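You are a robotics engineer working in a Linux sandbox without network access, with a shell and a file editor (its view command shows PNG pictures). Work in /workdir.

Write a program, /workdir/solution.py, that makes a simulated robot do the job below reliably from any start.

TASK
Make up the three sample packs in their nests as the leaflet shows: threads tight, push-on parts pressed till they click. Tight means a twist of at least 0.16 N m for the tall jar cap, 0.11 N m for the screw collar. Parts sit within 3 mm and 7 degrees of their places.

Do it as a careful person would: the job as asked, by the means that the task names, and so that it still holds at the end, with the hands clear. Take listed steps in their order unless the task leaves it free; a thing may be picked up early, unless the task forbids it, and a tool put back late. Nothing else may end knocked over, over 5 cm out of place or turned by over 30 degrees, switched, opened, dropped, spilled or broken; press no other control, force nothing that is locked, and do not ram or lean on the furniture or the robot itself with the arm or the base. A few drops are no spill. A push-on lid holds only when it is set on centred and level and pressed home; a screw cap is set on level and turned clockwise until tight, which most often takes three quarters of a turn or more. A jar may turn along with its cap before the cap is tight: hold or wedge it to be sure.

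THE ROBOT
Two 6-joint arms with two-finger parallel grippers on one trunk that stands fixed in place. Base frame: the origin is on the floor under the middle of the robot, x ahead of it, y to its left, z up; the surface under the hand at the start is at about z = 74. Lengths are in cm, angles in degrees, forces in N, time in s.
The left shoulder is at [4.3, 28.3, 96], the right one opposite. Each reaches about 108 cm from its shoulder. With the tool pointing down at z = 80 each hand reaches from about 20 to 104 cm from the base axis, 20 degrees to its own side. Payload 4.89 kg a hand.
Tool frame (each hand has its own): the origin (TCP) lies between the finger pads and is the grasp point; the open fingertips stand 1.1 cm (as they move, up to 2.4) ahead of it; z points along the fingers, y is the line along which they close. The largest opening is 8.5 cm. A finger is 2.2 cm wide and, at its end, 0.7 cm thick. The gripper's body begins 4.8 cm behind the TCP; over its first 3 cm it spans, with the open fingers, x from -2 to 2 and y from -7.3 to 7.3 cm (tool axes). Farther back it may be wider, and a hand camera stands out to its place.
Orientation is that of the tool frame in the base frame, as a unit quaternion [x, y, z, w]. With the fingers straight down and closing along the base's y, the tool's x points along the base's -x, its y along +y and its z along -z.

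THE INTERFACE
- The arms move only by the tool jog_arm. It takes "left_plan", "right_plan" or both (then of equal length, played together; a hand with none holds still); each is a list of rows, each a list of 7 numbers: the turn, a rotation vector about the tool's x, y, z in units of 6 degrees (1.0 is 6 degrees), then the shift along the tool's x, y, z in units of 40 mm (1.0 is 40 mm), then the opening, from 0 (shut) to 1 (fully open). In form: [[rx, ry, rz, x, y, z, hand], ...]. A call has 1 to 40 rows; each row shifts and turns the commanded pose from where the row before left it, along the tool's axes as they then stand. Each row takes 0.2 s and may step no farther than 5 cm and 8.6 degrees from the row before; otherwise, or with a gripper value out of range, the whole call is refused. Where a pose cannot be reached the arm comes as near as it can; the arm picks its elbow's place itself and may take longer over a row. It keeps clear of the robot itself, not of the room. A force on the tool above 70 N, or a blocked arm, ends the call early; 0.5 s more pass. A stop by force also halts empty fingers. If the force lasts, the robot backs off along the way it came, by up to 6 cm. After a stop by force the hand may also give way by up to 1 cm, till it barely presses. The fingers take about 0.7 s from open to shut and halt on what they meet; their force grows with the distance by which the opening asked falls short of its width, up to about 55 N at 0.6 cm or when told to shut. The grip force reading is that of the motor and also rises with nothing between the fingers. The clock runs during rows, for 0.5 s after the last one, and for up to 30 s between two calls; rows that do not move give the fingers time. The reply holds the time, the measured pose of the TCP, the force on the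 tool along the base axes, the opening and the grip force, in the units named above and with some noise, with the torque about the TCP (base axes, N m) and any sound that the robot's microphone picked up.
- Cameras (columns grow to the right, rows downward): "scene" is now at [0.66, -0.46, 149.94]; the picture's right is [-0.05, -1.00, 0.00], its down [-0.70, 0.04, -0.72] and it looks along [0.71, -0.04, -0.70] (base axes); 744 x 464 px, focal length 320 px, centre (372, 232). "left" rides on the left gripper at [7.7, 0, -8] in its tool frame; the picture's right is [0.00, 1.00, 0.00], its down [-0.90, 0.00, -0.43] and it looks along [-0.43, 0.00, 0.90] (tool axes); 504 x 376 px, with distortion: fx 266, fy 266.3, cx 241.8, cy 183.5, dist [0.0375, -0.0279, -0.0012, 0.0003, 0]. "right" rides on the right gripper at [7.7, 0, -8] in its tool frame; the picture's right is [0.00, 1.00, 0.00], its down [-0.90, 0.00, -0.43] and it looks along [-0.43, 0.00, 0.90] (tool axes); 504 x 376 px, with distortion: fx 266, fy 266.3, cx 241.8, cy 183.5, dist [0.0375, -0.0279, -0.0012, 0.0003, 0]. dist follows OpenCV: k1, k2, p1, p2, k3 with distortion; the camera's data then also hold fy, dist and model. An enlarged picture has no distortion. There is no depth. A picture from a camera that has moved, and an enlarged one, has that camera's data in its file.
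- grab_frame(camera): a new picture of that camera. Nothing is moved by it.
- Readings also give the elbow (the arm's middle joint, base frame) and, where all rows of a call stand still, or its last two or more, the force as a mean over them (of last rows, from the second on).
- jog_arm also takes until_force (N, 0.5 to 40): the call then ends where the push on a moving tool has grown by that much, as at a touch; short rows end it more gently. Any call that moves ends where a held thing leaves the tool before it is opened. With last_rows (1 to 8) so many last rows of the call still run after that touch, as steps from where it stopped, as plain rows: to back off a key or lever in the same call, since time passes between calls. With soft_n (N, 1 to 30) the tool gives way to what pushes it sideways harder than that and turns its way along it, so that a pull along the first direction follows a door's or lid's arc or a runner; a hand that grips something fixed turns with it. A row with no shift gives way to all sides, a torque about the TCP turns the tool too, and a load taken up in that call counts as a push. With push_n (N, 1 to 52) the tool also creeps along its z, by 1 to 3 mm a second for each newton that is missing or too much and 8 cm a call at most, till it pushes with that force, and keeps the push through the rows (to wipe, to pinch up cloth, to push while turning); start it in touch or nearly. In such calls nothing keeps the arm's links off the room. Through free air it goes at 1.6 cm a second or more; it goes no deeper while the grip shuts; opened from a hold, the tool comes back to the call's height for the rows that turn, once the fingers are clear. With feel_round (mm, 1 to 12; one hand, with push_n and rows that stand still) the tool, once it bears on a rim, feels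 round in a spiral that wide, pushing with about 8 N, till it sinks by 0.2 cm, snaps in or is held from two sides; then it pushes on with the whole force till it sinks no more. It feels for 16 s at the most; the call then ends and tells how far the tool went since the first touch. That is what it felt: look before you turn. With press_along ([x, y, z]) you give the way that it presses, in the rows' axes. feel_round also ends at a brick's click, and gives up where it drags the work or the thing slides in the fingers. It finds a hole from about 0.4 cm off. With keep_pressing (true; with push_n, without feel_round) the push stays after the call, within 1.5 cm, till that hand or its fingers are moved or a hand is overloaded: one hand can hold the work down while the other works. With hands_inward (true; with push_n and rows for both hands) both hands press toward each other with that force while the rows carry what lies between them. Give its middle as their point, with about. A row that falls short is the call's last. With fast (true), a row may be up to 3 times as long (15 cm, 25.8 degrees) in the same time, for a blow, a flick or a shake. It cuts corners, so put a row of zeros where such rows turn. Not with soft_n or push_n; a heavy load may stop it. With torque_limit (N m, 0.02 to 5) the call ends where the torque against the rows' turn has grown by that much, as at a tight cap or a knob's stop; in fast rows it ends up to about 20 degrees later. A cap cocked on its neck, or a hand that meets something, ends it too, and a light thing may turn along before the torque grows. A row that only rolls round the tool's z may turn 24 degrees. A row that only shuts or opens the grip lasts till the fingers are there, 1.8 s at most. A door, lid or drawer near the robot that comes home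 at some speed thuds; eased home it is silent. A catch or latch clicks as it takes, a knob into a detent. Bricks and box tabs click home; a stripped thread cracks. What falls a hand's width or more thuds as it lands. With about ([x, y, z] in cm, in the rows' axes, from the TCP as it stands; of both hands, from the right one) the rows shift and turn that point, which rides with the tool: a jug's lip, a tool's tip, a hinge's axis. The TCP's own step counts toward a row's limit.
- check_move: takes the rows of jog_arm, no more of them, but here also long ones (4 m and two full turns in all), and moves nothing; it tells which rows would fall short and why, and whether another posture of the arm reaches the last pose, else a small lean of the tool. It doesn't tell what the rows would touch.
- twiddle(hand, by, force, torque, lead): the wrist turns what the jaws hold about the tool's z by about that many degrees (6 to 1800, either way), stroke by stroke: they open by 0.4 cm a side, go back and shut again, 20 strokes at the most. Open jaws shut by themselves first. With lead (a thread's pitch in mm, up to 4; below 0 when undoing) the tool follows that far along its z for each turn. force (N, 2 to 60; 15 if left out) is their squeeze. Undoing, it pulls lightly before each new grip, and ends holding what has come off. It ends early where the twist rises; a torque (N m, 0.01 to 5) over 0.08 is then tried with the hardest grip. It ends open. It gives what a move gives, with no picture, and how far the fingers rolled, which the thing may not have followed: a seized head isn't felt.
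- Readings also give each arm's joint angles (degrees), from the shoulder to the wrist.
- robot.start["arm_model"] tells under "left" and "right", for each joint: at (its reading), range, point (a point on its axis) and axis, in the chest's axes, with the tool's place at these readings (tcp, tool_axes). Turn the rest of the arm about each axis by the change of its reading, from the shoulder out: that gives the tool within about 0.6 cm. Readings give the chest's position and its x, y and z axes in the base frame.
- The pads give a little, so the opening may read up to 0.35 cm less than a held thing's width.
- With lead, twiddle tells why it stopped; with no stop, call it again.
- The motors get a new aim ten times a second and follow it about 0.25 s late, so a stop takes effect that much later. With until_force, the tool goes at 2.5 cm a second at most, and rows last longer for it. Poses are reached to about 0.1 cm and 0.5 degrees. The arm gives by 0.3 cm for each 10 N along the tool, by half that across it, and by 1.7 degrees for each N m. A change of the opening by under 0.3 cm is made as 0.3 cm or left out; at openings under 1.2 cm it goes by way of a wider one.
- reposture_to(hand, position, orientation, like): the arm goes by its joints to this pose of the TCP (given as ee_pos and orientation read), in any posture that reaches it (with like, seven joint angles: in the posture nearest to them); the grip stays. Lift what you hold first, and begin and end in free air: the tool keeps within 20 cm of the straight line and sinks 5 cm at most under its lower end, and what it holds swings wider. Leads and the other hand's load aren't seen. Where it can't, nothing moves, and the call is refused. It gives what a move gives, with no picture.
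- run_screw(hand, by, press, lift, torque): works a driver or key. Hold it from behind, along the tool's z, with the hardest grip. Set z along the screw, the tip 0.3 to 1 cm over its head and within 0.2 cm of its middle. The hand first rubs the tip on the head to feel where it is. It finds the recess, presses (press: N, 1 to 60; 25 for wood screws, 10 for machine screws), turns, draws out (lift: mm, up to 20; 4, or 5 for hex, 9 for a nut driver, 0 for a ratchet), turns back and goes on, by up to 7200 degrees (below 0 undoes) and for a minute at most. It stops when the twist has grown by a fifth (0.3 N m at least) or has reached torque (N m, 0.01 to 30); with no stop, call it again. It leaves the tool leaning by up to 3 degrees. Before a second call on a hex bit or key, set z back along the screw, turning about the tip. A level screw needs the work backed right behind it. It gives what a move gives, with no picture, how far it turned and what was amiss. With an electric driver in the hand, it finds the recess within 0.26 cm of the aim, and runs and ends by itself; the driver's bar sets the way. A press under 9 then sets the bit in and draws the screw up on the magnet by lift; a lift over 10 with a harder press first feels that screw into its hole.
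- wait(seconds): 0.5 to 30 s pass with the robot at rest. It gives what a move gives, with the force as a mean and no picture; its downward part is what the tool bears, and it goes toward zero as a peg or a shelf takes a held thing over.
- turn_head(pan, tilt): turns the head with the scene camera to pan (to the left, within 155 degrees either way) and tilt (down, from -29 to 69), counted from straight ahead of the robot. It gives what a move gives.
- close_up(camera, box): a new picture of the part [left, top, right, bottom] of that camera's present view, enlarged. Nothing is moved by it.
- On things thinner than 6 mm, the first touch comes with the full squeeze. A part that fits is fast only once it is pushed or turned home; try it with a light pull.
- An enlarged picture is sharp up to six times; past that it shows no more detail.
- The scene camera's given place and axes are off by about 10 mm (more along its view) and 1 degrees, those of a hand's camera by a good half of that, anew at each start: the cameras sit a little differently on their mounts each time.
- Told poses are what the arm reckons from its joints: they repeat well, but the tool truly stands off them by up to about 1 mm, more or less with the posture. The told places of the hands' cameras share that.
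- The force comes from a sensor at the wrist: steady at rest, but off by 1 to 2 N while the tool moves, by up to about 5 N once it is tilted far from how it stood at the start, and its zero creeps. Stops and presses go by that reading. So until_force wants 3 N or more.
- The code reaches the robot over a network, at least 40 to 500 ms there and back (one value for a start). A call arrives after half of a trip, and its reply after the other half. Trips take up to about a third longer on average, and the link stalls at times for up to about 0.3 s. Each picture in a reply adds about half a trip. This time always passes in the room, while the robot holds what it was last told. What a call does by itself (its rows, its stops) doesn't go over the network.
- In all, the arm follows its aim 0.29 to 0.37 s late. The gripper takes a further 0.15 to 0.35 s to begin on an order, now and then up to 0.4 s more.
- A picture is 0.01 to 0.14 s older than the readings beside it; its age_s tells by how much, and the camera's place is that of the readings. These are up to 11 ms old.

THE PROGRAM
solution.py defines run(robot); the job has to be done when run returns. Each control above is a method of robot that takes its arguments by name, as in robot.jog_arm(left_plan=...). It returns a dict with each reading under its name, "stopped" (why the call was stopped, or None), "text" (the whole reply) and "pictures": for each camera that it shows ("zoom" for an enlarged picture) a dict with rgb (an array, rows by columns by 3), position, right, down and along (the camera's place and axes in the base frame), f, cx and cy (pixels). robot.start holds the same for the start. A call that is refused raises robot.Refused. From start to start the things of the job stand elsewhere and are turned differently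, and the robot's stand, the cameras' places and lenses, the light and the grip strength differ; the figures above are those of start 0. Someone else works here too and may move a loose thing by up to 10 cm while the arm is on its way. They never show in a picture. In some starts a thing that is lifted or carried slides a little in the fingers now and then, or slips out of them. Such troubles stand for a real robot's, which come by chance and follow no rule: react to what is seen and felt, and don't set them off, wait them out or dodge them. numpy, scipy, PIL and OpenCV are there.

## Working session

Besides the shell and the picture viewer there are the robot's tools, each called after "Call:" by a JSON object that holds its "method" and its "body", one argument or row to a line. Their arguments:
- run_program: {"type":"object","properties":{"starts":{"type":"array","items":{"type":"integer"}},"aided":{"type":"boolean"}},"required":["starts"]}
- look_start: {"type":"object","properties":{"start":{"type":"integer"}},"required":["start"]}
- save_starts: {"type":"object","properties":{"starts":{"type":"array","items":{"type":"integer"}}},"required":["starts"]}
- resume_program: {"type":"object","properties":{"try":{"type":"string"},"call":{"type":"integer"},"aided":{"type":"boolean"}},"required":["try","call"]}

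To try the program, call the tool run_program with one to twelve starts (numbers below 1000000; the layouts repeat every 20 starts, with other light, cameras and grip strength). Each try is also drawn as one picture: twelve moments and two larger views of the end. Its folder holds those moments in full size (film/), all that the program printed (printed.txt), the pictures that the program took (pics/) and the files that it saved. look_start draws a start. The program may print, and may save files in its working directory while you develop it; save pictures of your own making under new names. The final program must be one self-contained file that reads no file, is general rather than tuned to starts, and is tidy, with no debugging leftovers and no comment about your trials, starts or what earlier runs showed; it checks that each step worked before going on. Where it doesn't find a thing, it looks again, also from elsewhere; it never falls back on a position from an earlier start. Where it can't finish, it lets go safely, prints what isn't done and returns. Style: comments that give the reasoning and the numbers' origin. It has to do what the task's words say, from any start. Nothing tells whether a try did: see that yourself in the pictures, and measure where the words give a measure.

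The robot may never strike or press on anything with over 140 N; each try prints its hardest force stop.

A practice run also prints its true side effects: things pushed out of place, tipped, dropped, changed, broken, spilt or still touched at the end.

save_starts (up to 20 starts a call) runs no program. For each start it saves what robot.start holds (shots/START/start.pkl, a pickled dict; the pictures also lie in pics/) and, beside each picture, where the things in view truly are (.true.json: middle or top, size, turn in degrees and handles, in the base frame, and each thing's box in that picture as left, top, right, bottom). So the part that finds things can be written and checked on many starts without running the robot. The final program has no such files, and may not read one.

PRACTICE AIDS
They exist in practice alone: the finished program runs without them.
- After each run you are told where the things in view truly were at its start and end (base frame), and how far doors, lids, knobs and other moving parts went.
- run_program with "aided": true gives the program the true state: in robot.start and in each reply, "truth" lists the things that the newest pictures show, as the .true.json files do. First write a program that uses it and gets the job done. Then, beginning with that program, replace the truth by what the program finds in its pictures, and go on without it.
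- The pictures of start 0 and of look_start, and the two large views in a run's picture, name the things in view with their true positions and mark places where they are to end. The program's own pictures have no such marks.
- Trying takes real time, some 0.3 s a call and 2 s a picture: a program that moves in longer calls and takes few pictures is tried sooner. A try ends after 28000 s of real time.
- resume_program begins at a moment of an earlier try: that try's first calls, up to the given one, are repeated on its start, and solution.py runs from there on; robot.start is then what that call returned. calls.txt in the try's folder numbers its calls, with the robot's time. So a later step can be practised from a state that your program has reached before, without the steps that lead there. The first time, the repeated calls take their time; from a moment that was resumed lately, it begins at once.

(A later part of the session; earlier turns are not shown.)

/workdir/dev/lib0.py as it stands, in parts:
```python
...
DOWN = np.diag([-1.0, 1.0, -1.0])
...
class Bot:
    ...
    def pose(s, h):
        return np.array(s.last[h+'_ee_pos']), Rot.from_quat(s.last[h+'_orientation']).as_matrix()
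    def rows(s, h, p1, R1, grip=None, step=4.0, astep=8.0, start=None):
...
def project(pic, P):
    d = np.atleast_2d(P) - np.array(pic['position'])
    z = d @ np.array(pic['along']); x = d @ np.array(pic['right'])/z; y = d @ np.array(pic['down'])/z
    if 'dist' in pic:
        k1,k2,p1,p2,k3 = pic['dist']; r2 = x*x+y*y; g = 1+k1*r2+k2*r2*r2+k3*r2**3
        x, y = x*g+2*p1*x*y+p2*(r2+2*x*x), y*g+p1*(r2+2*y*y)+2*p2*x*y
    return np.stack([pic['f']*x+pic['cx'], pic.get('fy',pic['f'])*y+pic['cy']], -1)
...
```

View /workdir/start0/pics/000_scene.png

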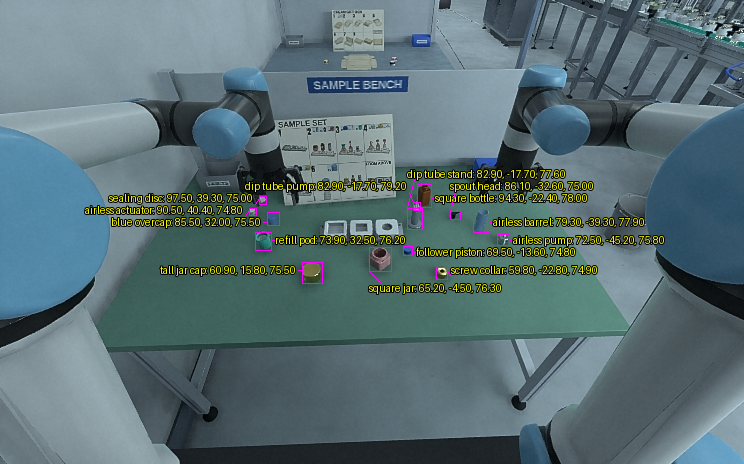

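```bash
cd /workdir; cat dev/shapefit.py; cat solution.py | tail -40; ls runs/005_start0 runs/006_start0 runs/006_start0/pics | head -120
```

```text
import sys; sys.path.insert(0,'/workdir/dev')
from vis import *
np.set_printoptions(precision=3,suppress=True,linewidth=170)
FIX={'left':nudge([0.31,-0.13,-0.93,0.2,0.135,0.15]),'right':nudge([0.04,0.475,0.075,-0.245,0.665,0.0])}
S={s['tag']:s for s in pickle.load(open('/workdir/runs/006_start0/shots.pkl','rb'))}
import json
TR={t['name']:t for t in json.load(open('/workdir/shots/0/pics/000_scene.true.json'))['things']}
BAR=lambda z:frame(Rot.from_euler('x',90,degrees=True).as_matrix(),[0,0,z])
M={
'square jar':(dict(a=2.6,c=.7,h1=3.6,ch=.12,r=2.22,h=4.7,b=1.85,f=.12),lambda a,c,h1,ch,r,h,b,f:[Piece([(0,0),(a,0,-ch),(a,h1,-ch),(0,h1)],c),Piece([(b,h1-.1),(r,h1-.1),(r,h,f),(b,h,f)])]),
'refill pod':(dict(r=1.82,ch=.15,h1=4.15,R=2.18,h=4.4,b=1.55,f=.06),lambda r,ch,h1,R,h,b,f:[Piece([(0,0),(r,0,-ch),(r,h1),(R,h1),(R,h,f),(b,h,f),(b,3.3),(0,3.3)])]),
'sealing disc':(dict(r=1.53,ch=.12,h1=.62,R=2.15,h2=.86,k=.68,h=2.,f=.1),lambda r,ch,h1,R,h2,k,h,f:[Piece([(0,0),(r,0,-ch),(r,h1),(R,h1),(R,h2,.04),(k,h2),(k,h,f),(0,h)])]),
'tall jar cap':(dict(b=2.33,R=2.75,h=3.1,f=.2,g=.05),lambda b,R,h,f,g:[Piece([(0,2.8),(b,2.8),(b,0,.08),(R,0,g),(R,h,f),(0,h)])]),
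'airless actuator':(dict(R=1.1,h=1.6,f=.2,b=.35),lambda R,h,f,b:[Piece([(0,1),(b,1),(b,0,.08),(R,0,.03),(R,h,f),(0,h)])]),
'blue overcap':(dict(R=1.73,h=3.1,f=.15,b=1.42),lambda R,h,f,b:[Piece([(0,2.8),(b,2.8),(b,0,.05),(R,0,.03),(R,h,f),(0,h)])]),
'square bottle':(dict(a=1.9,c=.55,h1=6.6,ch=.12,r=1.12,h=8.,b=.8,f=.1),lambda a,c,h1,ch,r,h,b,f:[Piece([(0,0),(a,0,-ch),(a,h1,-ch),(0,h1)],c),Piece([(b,h1-.1),(r,h1-.1),(r,h,f),(b,h,f)])]),
'dip tube pump':(dict(t=.22,z1=3.6,z2=4.4,r=.75,z3=6.5,R=1.08,z4=6.7,k=.64,z5=8.1,s=.32,h=9.),lambda t,z1,z2,r,z3,R,z4,k,z5,s,h:[Piece([(0,0),(t,0,.08),(t,z1),(r,z2),(r,z3),(R,z3),(R,z4,.04),(k,z4),(k,z5,.1),(s,z5),(s,h,.12),(0,h)])]),
'airless barrel':(dict(R=1.7,h=7.8,b=1.37,f=.08,g=.1),lambda R,h,b,f,g:[Piece([(0,0),(R,0,g),(R,h,f),(b,h,f),(b,.3),(0,.3)])]),
'follower piston':(dict(R=1.32,h=1.6,f=.12,g=.12),lambda R,h,f,g:[Piece([(0,0),(R,0,-g),(R,h,f),(0,h)])]),
'screw collar':(dict(b=1.2,R=1.54,h=1.9,f=.15,k=.7),lambda b,R,h,f,k:[Piece([(k,1.6),(b,1.6),(b,0,.06),(R,0,.03),(R,h,f),(k,h,.03)])]),
'spout head':(dict(R=.94,h=2.,f=.15,w=.38,z=1.62,L=2.65),lambda R,h,f,w,z,L:[Piece([(0,1),(.33,1),(.33,0,.08),(R,0,.03),(R,h,f),(0,h)]),Piece([(0,.6),(w,.6),(w,L,.08),(0,L)],.12,BAR(z))]),
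'airless pump':(dict(r=1.33,ch=.13,z1=1.,R=1.7,z2=2.,k=1.38,z3=2.9,s=.35,h=3.7),lambda r,ch,z1,R,z2,k,z3,s,h:[Piece([(0,0),(r,0,-ch),(r,z1),(R,z1),(R,z2,.03),(k,z2),(k,z3,.1),(s,z3),(s,h,.12),(0,h)])]),
}
YAW={'square jar':43,'square bottle':22,'spout head':-65}
def shapefit(n):
    g0,make=M[n]; keys=list(g0); t=TR[n]; H=t['size'][2]
    c=np.array(t['centre']); c[2]=t['foot_top_z'][0]
    if n=='spout head': c[:2]-=0.85*np.array([np.cos(np.radians(-65)),np.sin(np.radians(-65))])
    W=frame(rz(t['yaw']),c); V=[];B=[]
    ar=S[n+' around']; inhand=inv(frame(ar['R'],ar['p']))@W
    tags=['hover','around']+([] if n=='square bottle' else ['held','side','below'])
    for tag in tags:
        s=S[n+' '+tag]; V.append(View(s['pic'],off=.5)); C=frame(s['R'],s['p'])@MOUNT@FIX[s['hand']]
        if tag in('hover','around'): B.append(inv(C)@W)
        elif tag=='held': B.append(inv(C)@frame(s['R'],s['p'])@inhand)
        else: B.append(inv(C)@frame(s['other'][1],s['other'][0])@inhand)
    ng=len(keys); cache={}
    def pieces(g):
        k=tuple(g)
        if k not in cache: cache[k]=make(*g)
        return cache[k]
    state={}
    def pose(x,k): return B[k]@frame(p=[0,0,H/2])@nudge(x[ng+6*k:ng+6*k+6])@frame(p=[0,0,-H/2])
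    def select(x):
        ps=pieces(x[:ng])
        for k in range(len(V)):
            eye=inv(pose(x,k))[:3,3]; idx=[p.edges(eye,creases=tags[k]!='side') for p in ps]
            P=np.vstack([p.at(i[0])[0] for p,i in zip(ps,idx)]); vis=visible(ps,P,eye)
            if n=='dip tube pump' and k<2: vis&=P[:,2]>6.45
            state[k]=([i[0] for i in idx],vis)
    def model(x,k):
        idx,vis=state[k]; o=[p.at(i) for p,i in zip(pieces(x[:ng]),idx)]
        T=pose(x,k); return app(T,np.vstack([a for a,b in o])[vis]),np.vstack([b for a,b in o])[vis]@T[:3,:3].T
    x0=np.r_[list(g0.values()),np.zeros(6*len(V))]; x=x0.copy()
    for reach,ps in ((25,1e-4),(15,1e-4),(10,1e-4),(6,.05),(5,.1),(4,.1),(3,.1),(3,.1),(2,.1)):
        select(x)
        pr=np.r_[[ps*(.3 if k in 'f g ch'.split() else 1) for k in keys],np.tile([.15,.15,.1,1,1,3],len(V))]
        x,sd,e,Wt,K=fit(model,x,V,[reach],prior=pr,centre=x0)
    print(n,{k:round(float(v),3) for k,v in zip(keys,x)},[round(float(np.median(abs(e[(K==k)&(Wt>0)]))),2) for k in range(len(V))])
    print('    ',' '.join(str(x[ng+6*k:ng+6*k+5].round(2)) for k in range(len(V))))
    ims=[]
    for k,v in enumerate(V):
        v.T=np.eye(4); ims.append(draw(v,model(x,k)[0],sc=1))
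    cv2.imwrite('/tmp/fit_%s.png'%n.replace(' ','_'),np.hstack(ims+[0*ims[0]]*(5-len(ims)))[::-1,::-1,::-1])
for n in (sys.argv[1:] or M): shapefit(n)
def report(b):
    r=b.r.grab_frame(camera='scene')
    print('  truth',[(t['name'][-6:],np.round(np.array(t['centre'][:2])-NEST,1).tolist(),t['foot_top_z'][0],t['yaw'],t['tilt']) for t in r['truth'] if abs(t['centre'][0]-NEST[0])<4 and abs(t['centre'][1]-NEST[1])<13])
def fetch(b,T,n,gy,py,zsafe,above):
    h,w,th,k=G[n]; o='right' if h=='left' else 'left'; s=1 if h=='left' else -1
    print(n)
    if abs(b.pose(o)[0][1])<25: mv(b,o,[62,-s*32,96],DOWN)
    t=T[n]; c=np.array(t['centre']); foot=t['foot_top_z'][0]
    if n=='spout head': c[:2]-=0.85*np.array([np.cos(np.radians(t['yaw']-90)),np.sin(np.radians(t['yaw']-90))])
    R=rz(gy)@DOWN; d=th+tip(w); op=min(1,(w+1.6)/8.5)
    mv(b,h,[c[0],c[1],max(90,b.pose(h)[0][2])],R,grip=op)
    mv(b,h,[c[0],c[1],foot+d+1.5],R,still=1)
    mv(b,h,[c[0],c[1],foot+d],R,still=1)
    g=b.pose(h)[0]; d=g[2]-foot; dx=(b.pose(h)[1].T@(c-g))[0]
    b.jog(h,[[0,0,0,0,0,0,0]])
    mv(b,h,[c[0],c[1],zsafe+d],R)
    R=rz(py)@DOWN; b.ref=NEST+[0,PITCH*(1-k)]; xy=b.ref-dx*R[:2,0]
    mv(b,h,[*xy,zsafe+d],R)
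    precise(b,h,np.array([*xy,above+d]),R); show(b,h,'above',d)
    keep(b,h,zoom_tool(b,h,[0,0,d-.5],4),n+' above')
    return h,xy,R,d,op
def lower(b,h,xy,R,d,z,f=5,step=.2):
    mv(b,h,[*xy,z+d],R,step=step,until_force=f); show(b,h,f'lower {f}',d)
def press(b,h,d,f,n=6):
    b.jog(h,[[0]*6+[b.open[h]]]*n,push_n=f); show(b,h,f'press {f}',d)
def leave(b,h,op,z=92):
    b.jog(h,[[0]*6+[op]]); show(b,h,'open'); p,R=b.pose(h); mv(b,h,[p[0],p[1],z],R)
def run(robot):
    b = Bot(robot); b.last=robot.wait(seconds=0.5)
    for h,xy,w,th,foot,tq in (('left',NEST+[0,PITCH],5.5,1.0,79.1,0.16),('right',NEST,3.1,0.6,82.3,0.11)):
        o='right' if h=='left' else 'left'; s=1 if h=='left' else -1
        b.open[o]=b.last[o+'_finger_gap']/8.5
        mv(b,o,[62,-s*32,96],DOWN,grip=.6)
        b.ref=xy; d=th+tip(w); R=rz(120 if h=='left' else 100)@DOWN
        mv(b,h,[*xy,94],rz(60)@DOWN,grip=(w+1.4)/8.5);mv(b,h,[*xy,92],R); precise(b,h,np.array([*xy,foot+d]),R); b.jog(h,[[0]*6+[0]]); show(b,h,'shut',d)
        r=b.jog(h,[[0,0,1.5,0,0,0,0]]*24,torque_limit=tq,push_n=4); show(b,h,'turn',d); print(r[h+'_joint angles'][-1])
        b.last=robot.wait(seconds=0.5); show(b,h,'wait',d)
        for i in range(14):
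            r=b.jog(h,[[0,0,.33 if i<8 else 1,0,0,0,0]]+[[0]*7]*2); print(r[h+'_joint angles'][-1],r[h+'_wrist_torque'][2],r[h+'_force'],round(r[h+'_ee_pos'][2]-d,2),note(r))
        leave(b,h,(w+1.4)/8.5); report(b); mv(b,h,[70,s*20,95],DOWN)
runs/005_start0:
calls.txt
film
film.png
pics
printed.txt
shots.pkl
solution.py

runs/006_start0:
calls.txt
film
film.png
pics
printed.txt
shots.pkl
solution.py

runs/006_start0/pics:
000_left.json
000_left.png
000_right.json
000_right.png
000_scene.json
000_scene.png
010_zoom.json
010_zoom.png
013_zoom.json
013_zoom.png
020_zoom.json
020_zoom.png
021_zoom.json
021_zoom.png
024_zoom.json
024_zoom.png
038_zoom.json
038_zoom.png
041_zoom.json
041_zoom.png
048_zoom.json
048_zoom.png
049_zoom.json
049_zoom.png
052_zoom.json
052_zoom.png
065_zoom.json
065_zoom.png
069_zoom.json
069_zoom.png
075_zoom.json
075_zoom.png
076_zoom.json
076_zoom.png
079_zoom.json
079_zoom.png
092_zoom.json
092_zoom.png
095_zoom.json
095_zoom.png
102_zoom.json
102_zoom.png
103_zoom.json
103_zoom.png
106_zoom.json
106_zoom.png
118_zoom.json
118_zoom.png
122_zoom.json
122_zoom.png
128_zoom.json
128_zoom.png
129_zoom.json
129_zoom.png
132_zoom.json
132_zoom.png
144_zoom.json
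144_zoom.png
147_zoom.json
147_zoom.png
153_zoom.json
153_zoom.png
154_zoom.json
154_zoom.png
157_zoom.json
157_zoom.png
175_zoom.json
175_zoom.png
178_zoom.json
178_zoom.png
184_zoom.json
184_zoom.png
185_zoom.json
185_zoom.png
188_zoom.json
188_zoom.png
199_zoom.json
199_zoom.png
202_zoom.json
202_zoom.png
208_zoom.json
208_zoom.png
209_zoom.json
209_zoom.png
212_zoom.json
212_zoom.png
223_zoom.json
223_zoom.png
226_zoom.json
226_zoom.png
232_zoom.json
232_zoom.png
233_zoom.json
233_zoom.png
236_zoom.json
236_zoom.png
247_zoom.json
247_zoom.png
250_zoom.json
250_zoom.png
256_zoom.json
```

```bash
cd /workdir; python3 - <<'E'
import json,pickle,numpy as np
s=pickle.load(open('shots/0/start.pkl','rb'))
print(s.keys())
print(s['arm_model'])
print({k:(v if k!='rgb' else v.shape) for k,v in s['pictures']['scene'].items()})
t=json.load(open('shots/0/pics/000_scene.true.json'))
print(json.dumps(t)[:1500])
E
python3 -c "import cv2,scipy,numpy;print(cv2.__version__,scipy.__version__,numpy.__version__)"; nproc; free -g
```

```text
dict_keys(['stopped', 'text', 'time', 'left_ee_pos', 'left_orientation', 'left_force', 'left_wrist_torque', 'left_finger_gap', 'left_gripper_force', 'left_joint angles', 'left_elbow', 'right_ee_pos', 'right_orientation', 'right_force', 'right_wrist_torque', 'right_finger_gap', 'right_gripper_force', 'right_joint angles', 'right_elbow', 'chest position', 'chest axes', 'head pan, tilt', 'pictures', 'arm_model'])
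{'left': {'at': [6.88, 16.29, 0.0, 91.33, 107.67, 90.0, 6.98], 'range': [[-170.0, 170.0], [-95.0, 112.0], [0.0, 0.0], [2.0, 164.0], [-66.0, 273.0], [-170.0, 170.0], [-175.0, 175.0]], 'point': [[6.0, 42.0, 0.0], [4.35, 28.3, 0.0], [4.35, 28.3, 0.0], [17.75, 39.88, 40.79], [54.85, 35.4, 28.93], [53.32, 22.79, 28.93], [63.26, 21.59, 18.93]], 'axis': [[0.0, 0.0, -1.0], [0.1199, 0.9928, 0.0], [0.0, 0.0, 0.0], [0.1199, 0.9928, 0.0], [-0.1199, -0.9928, 0.0], [0.9928, -0.1199, 0.0008], [-0.0008, 0.0002, 1.0]], 'slides': [False, False, False, False, False, False, False], 'tcp': [63.27, 21.59, 4.73], 'tool_axes': [[-1.0, -0.0016, -0.0008], [-0.0016, 1.0, -0.0002], [0.0008, -0.0002, -1.0]]}, 'right': {'at': [-5.73, 10.69, 0.0, 98.1, 108.8, 90.0, -5.73], 'range': [[-170.0, 170.0], [-95.0, 112.0], [0.0, 0.0], [2.0, 164.0], [-66.0, 273.0], [-170.0, 170.0], [-175.0, 175.0]], 'point': [[6.0, -42.0, 0.0], [7.38, -28.27, 0.0], [7.38, -28.27, 0.0], [13.92, -42.09, 41.76], [50.84, -45.8, 29.14], [52.11, -33.16, 29.14], [62.06, -34.16, 19.14]], 'axis': [[0.0, 0.0, 1.0], [0.0999, 0.995, 0.0], [0.0, 0.0, 0.0], [0.0999, 0.995, 0.0], [-0.0999, -0.995, 0.0], [-0.995, 0.0999, -0.0001], [0.0001, 0.0, -1.0]], 'slides': [False, False, False, False, False, False, False], 'tcp': [62.06, -34.16, 4.93], 'tool_axes': [[-1.0, 0.0001, -0.0001], [0.0001, 1.0, 0.0], [0.0001, 0.0, -1.0]]}}
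{'position': array([  0.66,  -0.46, 149.94]), 'right': array([-0.0503, -0.9987,  0.    ]), 'down': array([-0.6978,  0.0352, -0.7154]), 'along': array([ 0.7145, -0.036 , -0.6987]), 'f': 320.4, 'cx': 372.0, 'cy': 232.0, 'age_s': 0.126, 'rgb': (464, 744, 3)}
{"time_s": 0.0, "things": [{"name": "square jar", "centre": [65.2, -4.5, 76.3], "size": [5.2, 5.2, 4.7], "yaw": -47.0, "tilt": 0, "foot_top_z": [74.0, 78.7], "box": [369, 247, 391, 271]}, {"name": "refill pod", "centre": [73.9, 32.5, 76.2], "size": [4.4, 4.4, 4.4], "yaw": -28.0, "tilt": 0, "foot_top_z": [74.0, 78.4], "box": [255, 232, 271, 250]}, {"name": "sealing disc", "centre": [97.5, 39.3, 75.0], "size": [4.3, 4.3, 2.0], "yaw": -149.0, "tilt": 0, "foot_top_z": [74.0, 76.0], "box": [259, 196, 266, 204]}, {"name": "square bottle", "centre": [94.3, -22.4, 78.0], "size": [3.8, 3.8, 8.0], "yaw": 22.0, "tilt": 0, "foot_top_z": [74.0, 82.0], "box": [417, 184, 431, 207]}, {"name": "dip tube pump", "centre": [82.9, -17.7, 79.2], "size": [2.2, 2.2, 9.0], "yaw": -65.0, "tilt": 0, "foot_top_z": [74.7, 83.7], "box": [413, 202, 420, 210]}, {"name": "airless barrel", "centre": [79.3, -39.3, 77.9], "size": [3.4, 3.4, 7.8], "yaw": 155.0, "tilt": 0, "foot_top_z": [74.0, 81.8], "box": [473, 209, 489, 232]}, {"name": "follower piston", "centre": [69.5, -13.6, 74.8], "size": [2.6, 2.6, 1.6], "yaw": 4.0, "tilt": 0, "foot_top_z": [74.0, 75.6], "box": [403, 246, 412, 255]}, {"name": "tall jar cap", "centre": [60.9, 15.8, 75.5], "size": [5.5, 5.5, 3.1], "yaw": 42.0, "tilt": 0, "foot_top_z": [74.0, 77.1], "box": [302, 262, 322, 283]}, {"name": "screw collar", "centre": [59.8, -22.8, 74.9], "size": [3.1, 3.1, 1.9], "yaw": 29.0, "tilt": 0, "foot_top_z": [74.0, 75.9], "box": [436, 267, 447, 279]}, {"
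4.12.0 1.16.1 2.3.5
2
               total        used        free      shared  buff/cache   available
Mem:               3           0           3           0           0           3
Swap:              0           0           0
```

```bash
cd /workdir; cat > /tmp/lay.py <<'E'
import json,glob,numpy as np,cv2
names=set()
M=np.full((4*330,5*380,3),255,np.uint8)
for s in range(20):
    T={}
    for k in (s,s+20):
        for f in glob.glob(f'shots/{k}/pics/*.true.json'):
            for t in json.load(open(f))['things']: T.setdefault(t['name'],t)
    names|=set(T)
    ox,oy=(s%5)*380+190,(s//5)*330+380
    px=lambda x,y:(int(ox-y*2.6),int(oy-x*2.9))
    for n,t in T.items():
        c=t['centre'];sz=t['size'];a=np.radians(t['yaw']);R=np.array([[np.cos(a),-np.sin(a)],[np.sin(a),np.cos(a)]])
        P=[px(*(np.array(c[:2])+R@[i*sz[0]/2,j*sz[1]/2])) for i,j in((1,1),(1,-1),(-1,-1),(-1,1))]
        cv2.polylines(M,[np.array(P)],True,(0,0,255) if sz[2]>7 else (0,120,0),1)
        cv2.putText(M,n.split()[-1][:3],px(c[0]-4,c[1]+3),0,.35,(0,0,0),1)
    cv2.putText(M,str(s),px(120,70),0,.6,(255,0,0),1)
    print(s,[(n,t['centre'][:2],t['size'],t['yaw']) for n,t in T.items() if t['size'][0]>6 or t['size'][1]>6], len(T))
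print(names)
cv2.imwrite('/tmp/lay.png',M)
E
python3 /tmp/lay.py | cut -c1-260
```

```text
0 [] 14
1 [('leaflet', [91.9, -8.4], [42.0, 19.3, 26.5], -89.0)] 15
2 [] 14
3 [] 14
4 [] 14
5 [('leaflet', [89.0, -6.8], [42.0, 19.3, 26.5], -91.0), ('faults bin', [94.0, 46.0], [15.0, 10.5, 7.5], -87.0)] 16
6 [('approved bin', [88.2, -63.0], [15.0, 10.5, 7.5], -92.0), ('leaflet', [85.9, -10.4], [42.0, 19.3, 26.5], -84.0)] 16
7 [] 14
8 [('leaflet', [92.5, -1.9], [42.0, 19.3, 26.5], -92.0), ('approved bin', [93.2, -48.0], [15.0, 10.5, 7.5], -92.0)] 16
9 [] 14
10 [('leaflet', [91.4, -7.9], [42.0, 19.3, 26.5], -93.0), ('approved bin', [93.2, -63.0], [15.0, 10.5, 7.5], -92.0)] 16
11 [('leaflet', [97.5, -2.8], [42.0, 19.3, 26.5], -86.0)] 15
12 [('leaflet', [88.5, -0.6], [42.0, 19.3, 26.5], -93.0), ('approved bin', [93.2, -53.0], [15.0, 10.5, 7.5], -92.0)] 16
13 [] 14
14 [('leaflet', [93.2, -11.9], [42.0, 19.3, 26.5], -94.0)] 15
15 [] 14
16 [] 14
17 [] 14
18 [('leaflet', [101.0, -2.7], [42.0, 19.3, 26.5], -88.0)] 15
19 [] 14
{'airless actuator', 'follower piston', 'screw collar', 'square jar', 'blue overcap', 'airless barrel', 'square bottle', 'airless pump', 'approved bin', 'dip tube pump', 'refill pod', 'dip tube stand', 'leaflet', 'faults bin', 'spout head', 'sealing disc', 'ta
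```

View /tmp/lay.png

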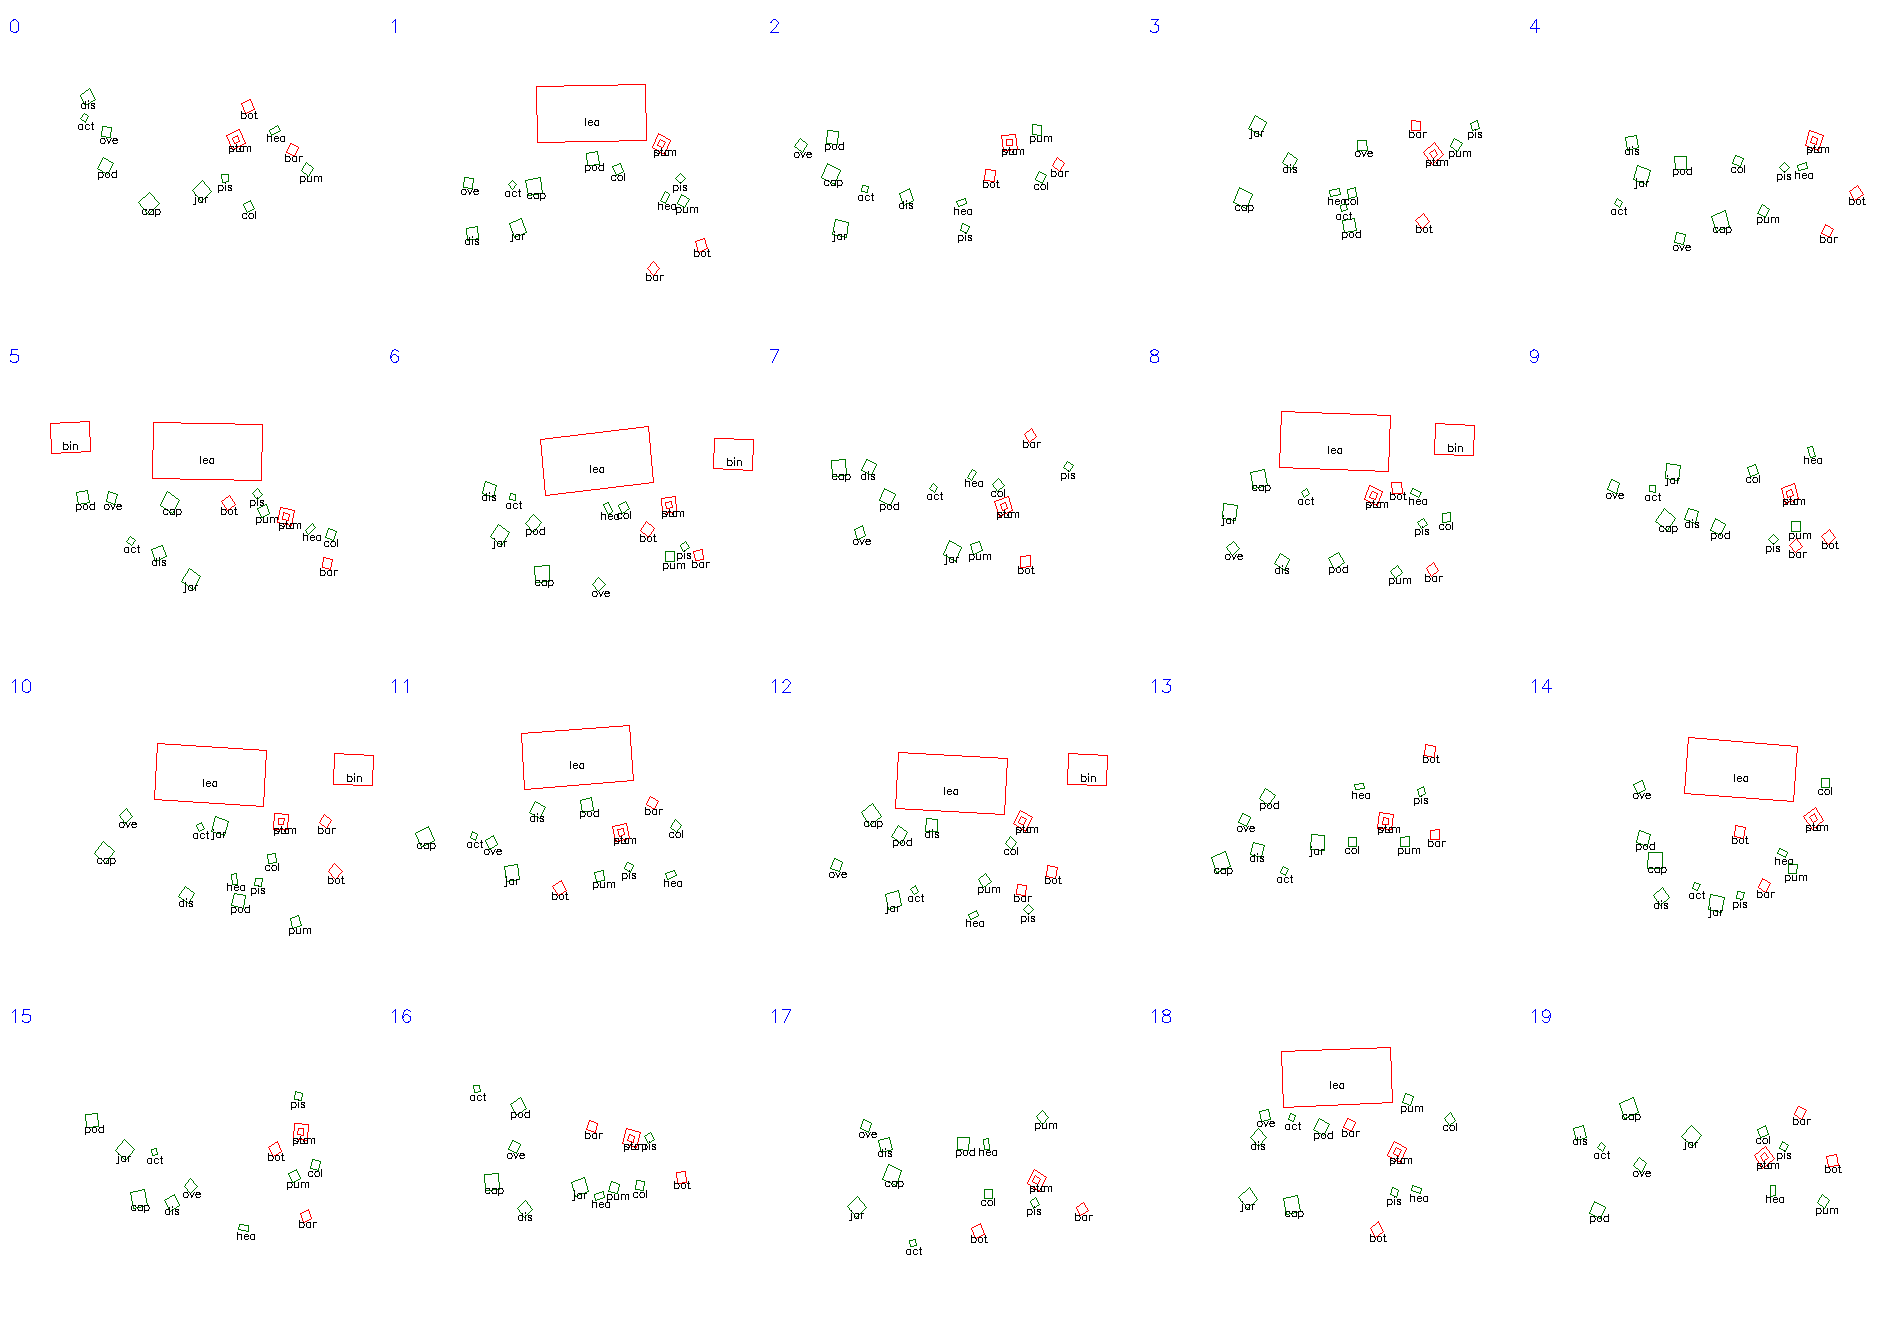

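```bash
cd /workdir; cat > dev/c1.py <<'E'
def both(b,pl,Rl,pr,Rr,grip=1.0):
    L=b.rows('left',np.array(pl,float),Rl,grip,4.8,8.5); R=b.rows('right',np.array(pr,float),Rr,grip,4.8,8.5)
    n=max(len(L),len(R))+2; z=[0]*6+[grip]
    b.last=b.r.jog_arm(left_plan=L+[z]*(n-len(L)),right_plan=R+[z]*(n-len(R)))
    if b.last['stopped']: print(b.last['stopped'])
def run(robot):
    b=Bot(robot); out=dict(start=robot.start,tiles=[],hand=[],truth={})
    def seen(r):
        for t in r.get('truth',[]): out['truth'].setdefault(t['name'],t)
    both(b,[42,54,104],DOWN,[42,-54,104],DOWN)
    b.last=robot.turn_head(pan=0,tilt=48)
    print(b.last['left_joint angles'],b.last['right_joint angles'],list(b.last.get('pictures',{})))
    r=robot.grab_frame(camera='scene'); pic=r['pictures']['scene']; out['scene']=pic; seen(r)
    for x in (50,86):
        for y in (42,0,-42):
            u=project(pic,np.array([[x+i*20,y+j*24,74+k] for i in(-1,1) for j in(-1,1) for k in (0,8)]))
            lo,hi=u.min(0),u.max(0); c=(lo+hi)/2; w=max((hi-lo)[0],(hi-lo)[1]*744/464)/2; h=w*464/744
            box=[int(max(c[0]-w,0)),int(c[1]-h),int(min(c[0]+w,744)),int(c[1]+h)]
            r=robot.close_up(camera='scene',box=box); out['tiles'].append(r['pictures']['zoom']); seen(r)
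    for x in (45,72):
        both(b,[x,26,104],DOWN,[x,-26,104],DOWN)
        for h in ('left','right'):
            r=robot.close_up(camera=h,box=[0,0,504,376]); seen(r); p,R=b.pose(h)
            out['hand'].append(dict(pic=r['pictures']['zoom'],hand=h,p=p,R=R))
    pickle.dump(out,open('data.pkl','wb'))
E
cat dev/lib0.py dev/c1.py > solution.py
```

```text
(no output)
```

Call:
{"method": "run_program", "body": {
  "starts": [1,2,3,4,5,6],
  "aided": true
}}

```text
start 1: the program ran to its end; ended at 11 s after 15 calls; force stops 0; side effects: none; picture: runs/012_start1/film.png
truly, at the start (base frame, cm): square jar middle [52.4, 20.0, 76.3], turned -69.0 degrees; refill pod middle [76.3, -8.7, 76.2], turned 98.0 degrees; sealing disc middle [50.6, 37.5, 75.0], turned -171.0 degrees; square bottle middle [46.5, -50.6, 78.0], turned 17.0 degrees; dip tube pump middle [81.5, -35.2, 79.2], turned -116.0 degrees; airless barrel middle [38.4, -32.1, 77.9], turned -135.0 degrees; follower piston middle [69.5, -42.5, 74.8], turned -136.0 degrees; tall jar cap middle [66.6, 13.8, 75.5], turned 99.0 degrees; screw collar middle [72.7, -18.5, 74.9], turned -65.0 degrees; spout head middle [62.8, -36.7, 75.0], turned -122.0 degrees; airless pump middle [61.7, -43.5, 75.8], turned -118.0 degrees; airless actuator middle [67.4, 22.2, 74.8], turned -137.0 degrees; blue overcap middle [67.9, 39.0, 75.5], turned 173.0 degrees; dip tube stand middle [81.5, -35.2, 77.6], turned -116.0 degrees; leaflet middle [91.9, -8.4, 87.3], turned -89.0 degrees
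truly, at the end (base frame, cm): square jar middle [52.4, 20.0, 76.3], turned -69.0 degrees; refill pod middle [76.3, -8.7, 76.2], turned 98.0 degrees; sealing disc middle [50.6, 37.5, 75.0], turned -171.0 degrees; square bottle middle [46.5, -50.6, 78.0], turned 17.0 degrees; dip tube pump middle [81.5, -35.2, 79.2], turned -116.0 degrees; airless barrel middle [38.4, -32.1, 77.9], turned -135.0 degrees; follower piston middle [69.5, -42.5, 74.8], turned -136.0 degrees; tall jar cap middle [66.6, 13.8, 75.5], turned 99.0 degrees; screw collar middle [72.7, -18.5, 74.9], turned -65.0 degrees; spout head middle [62.8, -36.7, 75.0], turned -122.0 degrees; airless pump middle [61.7, -43.5, 75.8], turned -118.0 degrees; airless actuator middle [67.4, 22.2, 74.8], turned -137.0 degrees; blue overcap middle [67.9, 39.0, 75.5], turned 173.0 degrees; dip tube stand middle [81.5, -35.2, 77.6], turned -116.0 degrees; leaflet middle [91.9, -8.4, 87.3], turned -89.0 degrees; faults bin middle [94.0, 46.0, 77.7], turned -87.0 degrees
[-39.2, -17.6, 0.0, 119.8, 102.2, 89.9, -39.2] [-39.1, -17.6, 0.0, 119.8, 102.3, 90.0, -39.1] []

start 2: the program ran to its end; ended at 14 s after 15 calls; force stops 0; side effects: none; picture: runs/012_start2/film.png
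truly, at the start (base frame, cm): square jar middle [52.3, 42.1, 76.3], turned -100.0 degrees; refill pod middle [83.6, 45.2, 76.2], turned 175.0 degrees; sealing disc middle [63.1, 16.7, 75.0], turned 114.0 degrees; square bottle middle [70.5, -15.5, 78.0], turned 174.0 degrees; dip tube pump middle [81.9, -22.9, 79.2], turned -85.0 degrees; airless barrel middle [74.2, -41.8, 77.9], turned -127.0 degrees; follower piston middle [52.2, -5.7, 74.8], turned -21.0 degrees; tall jar cap middle [71.0, 45.7, 75.5], turned 64.0 degrees; screw collar middle [69.8, -35.0, 74.9], turned -115.0 degrees; spout head middle [61.2, -4.5, 75.0], turned 18.0 degrees; airless pump middle [86.2, -33.5, 75.8], turned -3.0 degrees; airless actuator middle [65.8, 32.6, 74.8], turned 79.0 degrees; blue overcap middle [80.8, 57.2, 75.5], turned -36.0 degrees; dip tube stand middle [81.9, -22.9, 77.6], turned -85.0 degrees
truly, at the end (base frame, cm): square jar middle [52.3, 42.1, 76.3], turned -100.0 degrees; refill pod middle [83.6, 45.2, 76.2], turned 175.0 degrees; sealing disc middle [63.1, 16.7, 75.0], turned 114.0 degrees; square bottle middle [70.5, -15.5, 78.0], turned 174.0 degrees; dip tube pump middle [81.9, -22.9, 79.2], turned -85.0 degrees; airless barrel middle [74.2, -41.8, 77.9], turned -127.0 degrees; follower piston middle [52.2, -5.7, 74.8], turned -21.0 degrees; tall jar cap middle [71.0, 45.7, 75.5], turned 64.0 degrees; screw collar middle [69.8, -35.0, 74.9], turned -115.0 degrees; spout head middle [61.2, -4.5, 75.0], turned 18.0 degrees; airless pump middle [86.2, -33.5, 75.8], turned -3.0 degrees; airless actuator middle [65.8, 32.6, 74.8], turned 79.0 degrees; blue overcap middle [80.8, 57.2, 75.5], turned -36.0 degrees; dip tube stand middle [81.9, -22.9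, 77.6], turned -85.0 degrees; leaflet middle [101.8, -4.1, 87.3], turned -81.0 degrees
[-39.0, -17.5, 0.0, 119.7, 102.3, 90.0, -39.0] [-39.2, -17.6, 0.0, 119.8, 102.1, 89.9, -39.2] []

start 3: the program ran to its end; ended at 14 s after 15 calls; force stops 0; side effects: none; picture: runs/012_start3/film.png
truly, at the start (base frame, cm): square jar middle [87.8, 27.8, 76.3], turned 150.0 degrees; refill pod middle [53.3, -7.5, 76.2], turned 10.0 degrees; sealing disc middle [75.6, 15.4, 75.0], turned -35.0 degrees; square bottle middle [54.8, -35.7, 78.0], turned 40.0 degrees; dip tube pump middle [78.0, -39.9, 79.2], turned -51.0 degrees; airless barrel middle [87.6, -33.1, 77.9], turned 179.0 degrees; follower piston middle [87.7, -55.8, 74.8], turned -163.0 degrees; tall jar cap middle [62.6, 33.6, 75.5], turned -24.0 degrees; screw collar middle [64.5, -8.3, 74.9], turned -172.0 degrees; spout head middle [64.6, -1.9, 75.0], turned 11.0 degrees; airless pump middle [81.0, -48.5, 75.8], turned 60.0 degrees; airless actuator middle [59.4, -5.3, 74.8], turned -73.0 degrees; blue overcap middle [80.9, -12.4, 75.5], turned -177.0 degrees; dip tube stand middle [78.0, -39.9, 77.6], turned -51.0 degrees
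truly, at the end (base frame, cm): square jar middle [87.8, 27.8, 76.3], turned 150.0 degrees; refill pod middle [53.3, -7.5, 76.2], turned 10.0 degrees; sealing disc middle [75.6, 15.4, 75.0], turned -35.0 degrees; square bottle middle [54.8, -35.7, 78.0], turned 40.0 degrees; dip tube pump middle [78.0, -39.9, 79.2], turned -51.0 degrees; airless barrel middle [87.6, -33.1, 77.9], turned 179.0 degrees; follower piston middle [87.7, -55.8, 74.8], turned -163.0 degrees; tall jar cap middle [62.6, 33.6, 75.5], turned -24.0 degrees; screw collar middle [64.5, -8.3, 74.9], turned -172.0 degrees; spout head middle [64.6, -1.9, 75.0], turned 11.0 degrees; airless pump middle [81.0, -48.5, 75.8], turned 60.0 degrees; airless actuator middle [59.4, -5.3, 74.8], turned -73.0 degrees; blue overcap middle [80.9, -12.4, 75.5], turned -177.0 degrees; dip tube stand middle [78.0, -39.9, 77.6], turned -51.0 degrees; leaflet middle [98.9, -5.0, 87.3], turned -83.0 degrees
[-39.1, -17.5, 0.0, 119.7, 102.2, 90.0, -39.0] [-39.0, -17.6, 0.0, 119.9, 102.5, 90.1, -39.0] []

start 4: the program ran to its end; ended at 13 s after 15 calls; force stops 0; side effects: none; picture: runs/012_start4/film.png
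truly, at the start (base frame, cm): square jar middle [70.6, 26.1, 76.3], turned -109.0 degrees; refill pod middle [74.9, 11.3, 76.2], turned -89.0 degrees; sealing disc middle [81.8, 30.0, 75.0], turned 102.0 degrees; square bottle middle [64.4, -56.3, 78.0], turned -147.0 degrees; dip tube pump middle [82.5, -40.1, 79.2], turned -109.0 degrees; airless barrel middle [51.3, -45.2, 77.9], turned 150.0 degrees; follower piston middle [73.3, -28.7, 74.8], turned -138.0 degrees; tall jar cap middle [54.8, -4.1, 75.5], turned 19.0 degrees; screw collar middle [75.5, -10.7, 74.9], turned 159.0 degrees; spout head middle [73.5, -35.6, 75.0], turned -164.0 degrees; airless pump middle [58.2, -20.7, 75.8], turned 61.0 degrees; airless actuator middle [61.0, 35.1, 74.8], turned 56.0 degrees; blue overcap middle [48.8, 11.6, 75.5], turned -14.0 degrees
truly, at the end (base frame, cm): square jar middle [70.6, 26.1, 76.3], turned -109.0 degrees; refill pod middle [74.9, 11.3, 76.2], turned -89.0 degrees; sealing disc middle [81.8, 30.0, 75.0], turned 102.0 degrees; square bottle middle [64.4, -56.3, 78.0], turned -147.0 degrees; dip tube pump middle [82.5, -40.1, 79.2], turned -109.0 degrees; airless barrel middle [51.3, -45.2, 77.9], turned 150.0 degrees; follower piston middle [73.3, -28.7, 74.8], turned -138.0 degrees; tall jar cap middle [54.8, -4.1, 75.5], turned 19.0 degrees; screw collar middle [75.5, -10.7, 74.9], turned 159.0 degrees; spout head middle [73.5, -35.6, 75.0], turned -164.0 degrees; airless pump middle [58.2, -20.7, 75.8], turned 61.0 degrees; airless actuator middle [61.0, 35.1, 74.8], turned 56.0 degrees; blue overcap middle [48.8, 11.6, 75.5], turned -14.0 degrees; dip tube stand middle [82.5, -40.1, 77.6], turned -109.0 degrees; leaflet middle [92.6,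 -10.8, 87.3], turned -95.0 degrees; faults bin middle [99.0, 46.0, 77.7], turned -87.0 degrees
[-39.1, -17.5, 0.0, 119.7, 102.2, 90.0, -39.1] [-39.1, -17.6, 0.0, 119.9, 102.3, 90.0, -39.1] []

start 5: the program ran to its end; ended at 15 s after 15 calls; force stops 0; side effects: none; picture: runs/012_start5/film.png
truly, at the start (base frame, cm): square jar middle [45.1, -0.4, 76.3], turned 57.0 degrees; refill pod middle [73.3, 41.2, 76.2], turned -80.0 degrees; sealing disc middle [54.0, 11.9, 75.0], turned 112.0 degrees; square bottle middle [71.4, -14.7, 78.0], turned -55.0 degrees; dip tube pump middle [66.7, -36.9, 79.2], turned -101.0 degrees; airless barrel middle [50.5, -52.7, 77.9], turned 172.0 degrees; follower piston middle [74.5, -25.9, 74.8], turned -137.0 degrees; tall jar cap middle [71.4, 7.7, 75.5], turned 149.0 degrees; screw collar middle [60.5, -54.3, 74.9], turned -21.0 degrees; spout head middle [62.4, -46.3, 75.0], turned -142.0 degrees; airless pump middle [68.6, -28.3, 75.8], turned -159.0 degrees; airless actuator middle [58.3, 22.7, 74.8], turned -130.0 degrees; blue overcap middle [73.2, 30.1, 75.5], turned -107.0 degrees; dip tube stand middle [66.7, -36.9, 77.6], turned -101.0 degrees; leaflet middle [89.0, -6.8, 87.3], turned -91.0 degrees; faults bin middle [94.0, 46.0, 77.7], turned -87.0 degrees
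truly, at the end (base frame, cm): square jar middle [45.1, -0.4, 76.3], turned 57.0 degrees; refill pod middle [73.3, 41.2, 76.2], turned -80.0 degrees; sealing disc middle [54.0, 11.9, 75.0], turned 112.0 degrees; square bottle middle [71.4, -14.7, 78.0], turned -55.0 degrees; dip tube pump middle [66.7, -36.9, 79.2], turned -101.0 degrees; airless barrel middle [50.5, -52.7, 77.9], turned 172.0 degrees; follower piston middle [74.5, -25.9, 74.8], turned -137.0 degrees; tall jar cap middle [71.4, 7.7, 75.5], turned 149.0 degrees; screw collar middle [60.5, -54.3, 74.9], turned -21.0 degrees; spout head middle [62.4, -46.3, 75.0], turned -142.0 degrees; airless pump middle [68.6, -28.3, 75.8], turned -159.0 degrees; airless actuator middle [58.3, 22.7, 74.8], turned -130.0 degrees; blue overcap middle [73.2, 30.1, 75.5], turned -107.0 degrees; dip tube stand middle [66.7, -36.9, 77.6], turned -101.0 degrees; leaflet middle [89.0, -6.8, 87.3], turned -91.0 degrees; faults bin middle [94.0, 46.0, 77.7], turned -87.0 degrees
[-39.1, -17.6, 0.0, 119.8, 102.2, 90.0, -39.2] [-39.1, -17.5, 0.0, 119.8, 102.3, 90.1, -39.1] []

start 6: the program ran to its end; ended at 12 s after 15 calls; force stops 0; side effects: none; picture: runs/012_start6/film.png
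truly, at the start (base frame, cm): square jar middle [60.5, 26.8, 76.3], turned -36.0 degrees; refill pod middle [64.4, 14.1, 76.2], turned -43.0 degrees; sealing disc middle [76.1, 31.0, 75.0], turned 163.0 degrees; square bottle middle [62.2, -29.8, 78.0], turned -127.0 degrees; dip tube pump middle [70.7, -38.1, 79.2], turned -84.0 degrees; airless barrel middle [53.3, -49.6, 77.9], turned -82.0 degrees; follower piston middle [56.4, -44.1, 74.8], turned 30.0 degrees; tall jar cap middle [46.9, 10.7, 75.5], turned -88.0 degrees; screw collar middle [69.9, -20.8, 74.9], turned 121.0 degrees; spout head middle [69.6, -14.7, 75.0], turned 118.0 degrees; airless pump middle [52.9, -38.4, 75.8], turned -89.0 degrees; airless actuator middle [73.4, 22.0, 74.8], turned 174.0 degrees; blue overcap middle [43.3, -11.1, 75.5], turned -136.0 degrees; dip tube stand middle [70.7, -38.1, 77.6], turned -84.0 degrees; approved bin middle [88.2, -63.0, 77.7], turned -92.0 degrees; leaflet middle [85.9, -10.4, 87.3], turned -84.0 degrees
truly, at the end (base frame, cm): square jar middle [60.5, 26.8, 76.3], turned -36.0 degrees; refill pod middle [64.4, 14.1, 76.2], turned -43.0 degrees; sealing disc middle [76.1, 31.0, 75.0], turned 163.0 degrees; square bottle middle [62.2, -29.8, 78.0], turned -127.0 degrees; dip tube pump middle [70.7, -38.1, 79.2], turned -84.0 degrees; airless barrel middle [53.3, -49.6, 77.9], turned -82.0 degrees; follower piston middle [56.4, -44.1, 74.8], turned 30.0 degrees; tall jar cap middle [46.9, 10.7, 75.5], turned -88.0 degrees; screw collar middle [69.9, -20.8, 74.9], turned 121.0 degrees; spout head middle [69.6, -14.7, 75.0], turned 118.0 degrees; airless pump middle [52.9, -38.4, 75.8], turned -89.0 degrees; airless actuator middle [73.4, 22.0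, 74.8], turned 174.0 degrees; blue overcap middle [43.3, -11.1, 75.5], turned -136.0 degrees; leaflet middle [85.9, -10.4, 87.3], turned -84.0 degrees; dip tube stand middle [70.7, -38.1, 77.6], turned -84.0 degrees; faults bin middle [89.0, 46.0, 77.7], turned -87.0 degrees
[-39.1, -17.6, 0.0, 119.8, 102.2, 90.0, -39.1] [-39.0, -17.5, 0.0, 119.8, 102.3, 90.0, -39.0] []
```

```bash
cd /workdir; ls -l --time-style=full-iso runs/*/data.pkl runs/01[1-9]*/solution.py
```

```text
-rw-r--r-- 1 agent agent 11710345 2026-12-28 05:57:13.818384754 +0000 runs/012_start1/data.pkl
-rw-r--r-- 1 agent agent     4978 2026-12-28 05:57:01.303922073 +0000 runs/012_start1/solution.py
-rw-r--r-- 1 agent agent 11710079 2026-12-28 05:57:13.862384752 +0000 runs/012_start2/data.pkl
-rw-r--r-- 1 agent agent     4978 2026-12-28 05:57:00.514580885 +0000 runs/012_start2/solution.py
-rw-r--r-- 1 agent agent 11710091 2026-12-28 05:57:12.298384822 +0000 runs/012_start3/data.pkl
-rw-r--r-- 1 agent agent     4978 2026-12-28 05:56:58.925459059 +0000 runs/012_start3/solution.py
-rw-r--r-- 1 agent agent 11710094 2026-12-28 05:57:29.754384038 +0000 runs/012_start4/data.pkl
-rw-r--r-- 1 agent agent     4978 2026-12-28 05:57:17.860845649 +0000 runs/012_start4/solution.py
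-rw-r--r-- 1 agent agent 11710472 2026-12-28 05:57:30.710383996 +0000 runs/012_start5/data.pkl
-rw-r--r-- 1 agent agent     4978 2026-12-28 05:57:16.791423309 +0000 runs/012_start5/solution.py
-rw-r--r-- 1 agent agent 11710473 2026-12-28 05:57:12.078384832 +0000 runs/012_start6/data.pkl
-rw-r--r-- 1 agent agent     4978 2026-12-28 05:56:59.508568038 +0000 runs/012_start6/solution.py
```

```bash
cd /workdir; python3 - <<'E'
import pickle,cv2,numpy as np
d=pickle.load(open('runs/012_start6/data.pkl','rb'))
for t in d['tiles']: print({k:(np.round(v,3) if k!='rgb' else v.shape) for k,v in t.items()})
T=[cv2.resize(t['rgb'],(744,464)) for t in d['tiles']]
M=np.vstack([np.hstack(T[3:]),np.hstack(T[:3])])
cv2.imwrite('/tmp/t.png',M[...,::-1])
H=[cv2.resize(t['pic']['rgb'],(504,376))[::-1,::-1] for t in d['hand']]
cv2.imwrite('/tmp/h.png',np.vstack([np.hstack(H[2:]),np.hstack(H[:2])])[...,::-1])
E
```

```text
{'position': array([ 2.7000e-01, -1.0000e-02,  1.4934e+02]), 'right': array([-0., -1.,  0.]), 'down': array([-0.745,  0.   , -0.667]), 'along': array([ 0.667, -0.   , -0.745]), 'f': np.float64(968.0), 'cx': np.float64(914.7), 'cy': np.float64(90.3), 'age_s': np.float64(0.024), 'rgb': (464, 744, 3)}
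{'position': array([ 2.7000e-01, -1.0000e-02,  1.4934e+02]), 'right': array([-0., -1.,  0.]), 'down': array([-0.745,  0.   , -0.667]), 'along': array([ 0.667, -0.   , -0.745]), 'f': np.float64(1048.5), 'cx': np.float64(373.7), 'cy': np.float64(76.8), 'age_s': np.float64(0.045), 'rgb': (464, 744, 3)}
{'position': array([ 2.7000e-01, -1.0000e-02,  1.4934e+02]), 'right': array([-0., -1.,  0.]), 'down': array([-0.745,  0.   , -0.667]), 'along': array([ 0.667, -0.   , -0.745]), 'f': np.float64(968.0), 'cx': np.float64(-167.5), 'cy': np.float64(90.3), 'age_s': np.float64(0.032), 'rgb': (464, 744, 3)}
{'position': array([ 2.7000e-01, -1.0000e-02,  1.4934e+02]), 'right': array([-0., -1.,  0.]), 'down': array([-0.745,  0.   , -0.667]), 'along': array([ 0.667, -0.   , -0.745]), 'f': np.float64(1323.1), 'cx': np.float64(933.3), 'cy': np.float64(410.3), 'age_s': np.float64(0.053), 'rgb': (464, 744, 3)}
{'position': array([ 2.7000e-01, -1.0000e-02,  1.4934e+02]), 'right': array([-0., -1.,  0.]), 'down': array([-0.745,  0.   , -0.667]), 'along': array([ 0.667, -0.   , -0.745]), 'f': np.float64(1461.5), 'cx': np.float64(374.4), 'cy': np.float64(428.9), 'age_s': np.float64(0.04), 'rgb': (464, 744, 3)}
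{'position': array([ 2.7000e-01, -1.0000e-02,  1.4934e+02]), 'right': array([-0., -1.,  0.]), 'down': array([-0.745,  0.   , -0.667]), 'along': array([ 0.667, -0.   , -0.745]), 'f': np.float64(1328.1), 'cx': np.float64(-184.8), 'cy': np.float64(411.0), 'age_s': np.float64(0.038), 'rgb': (464, 744, 3)}
```

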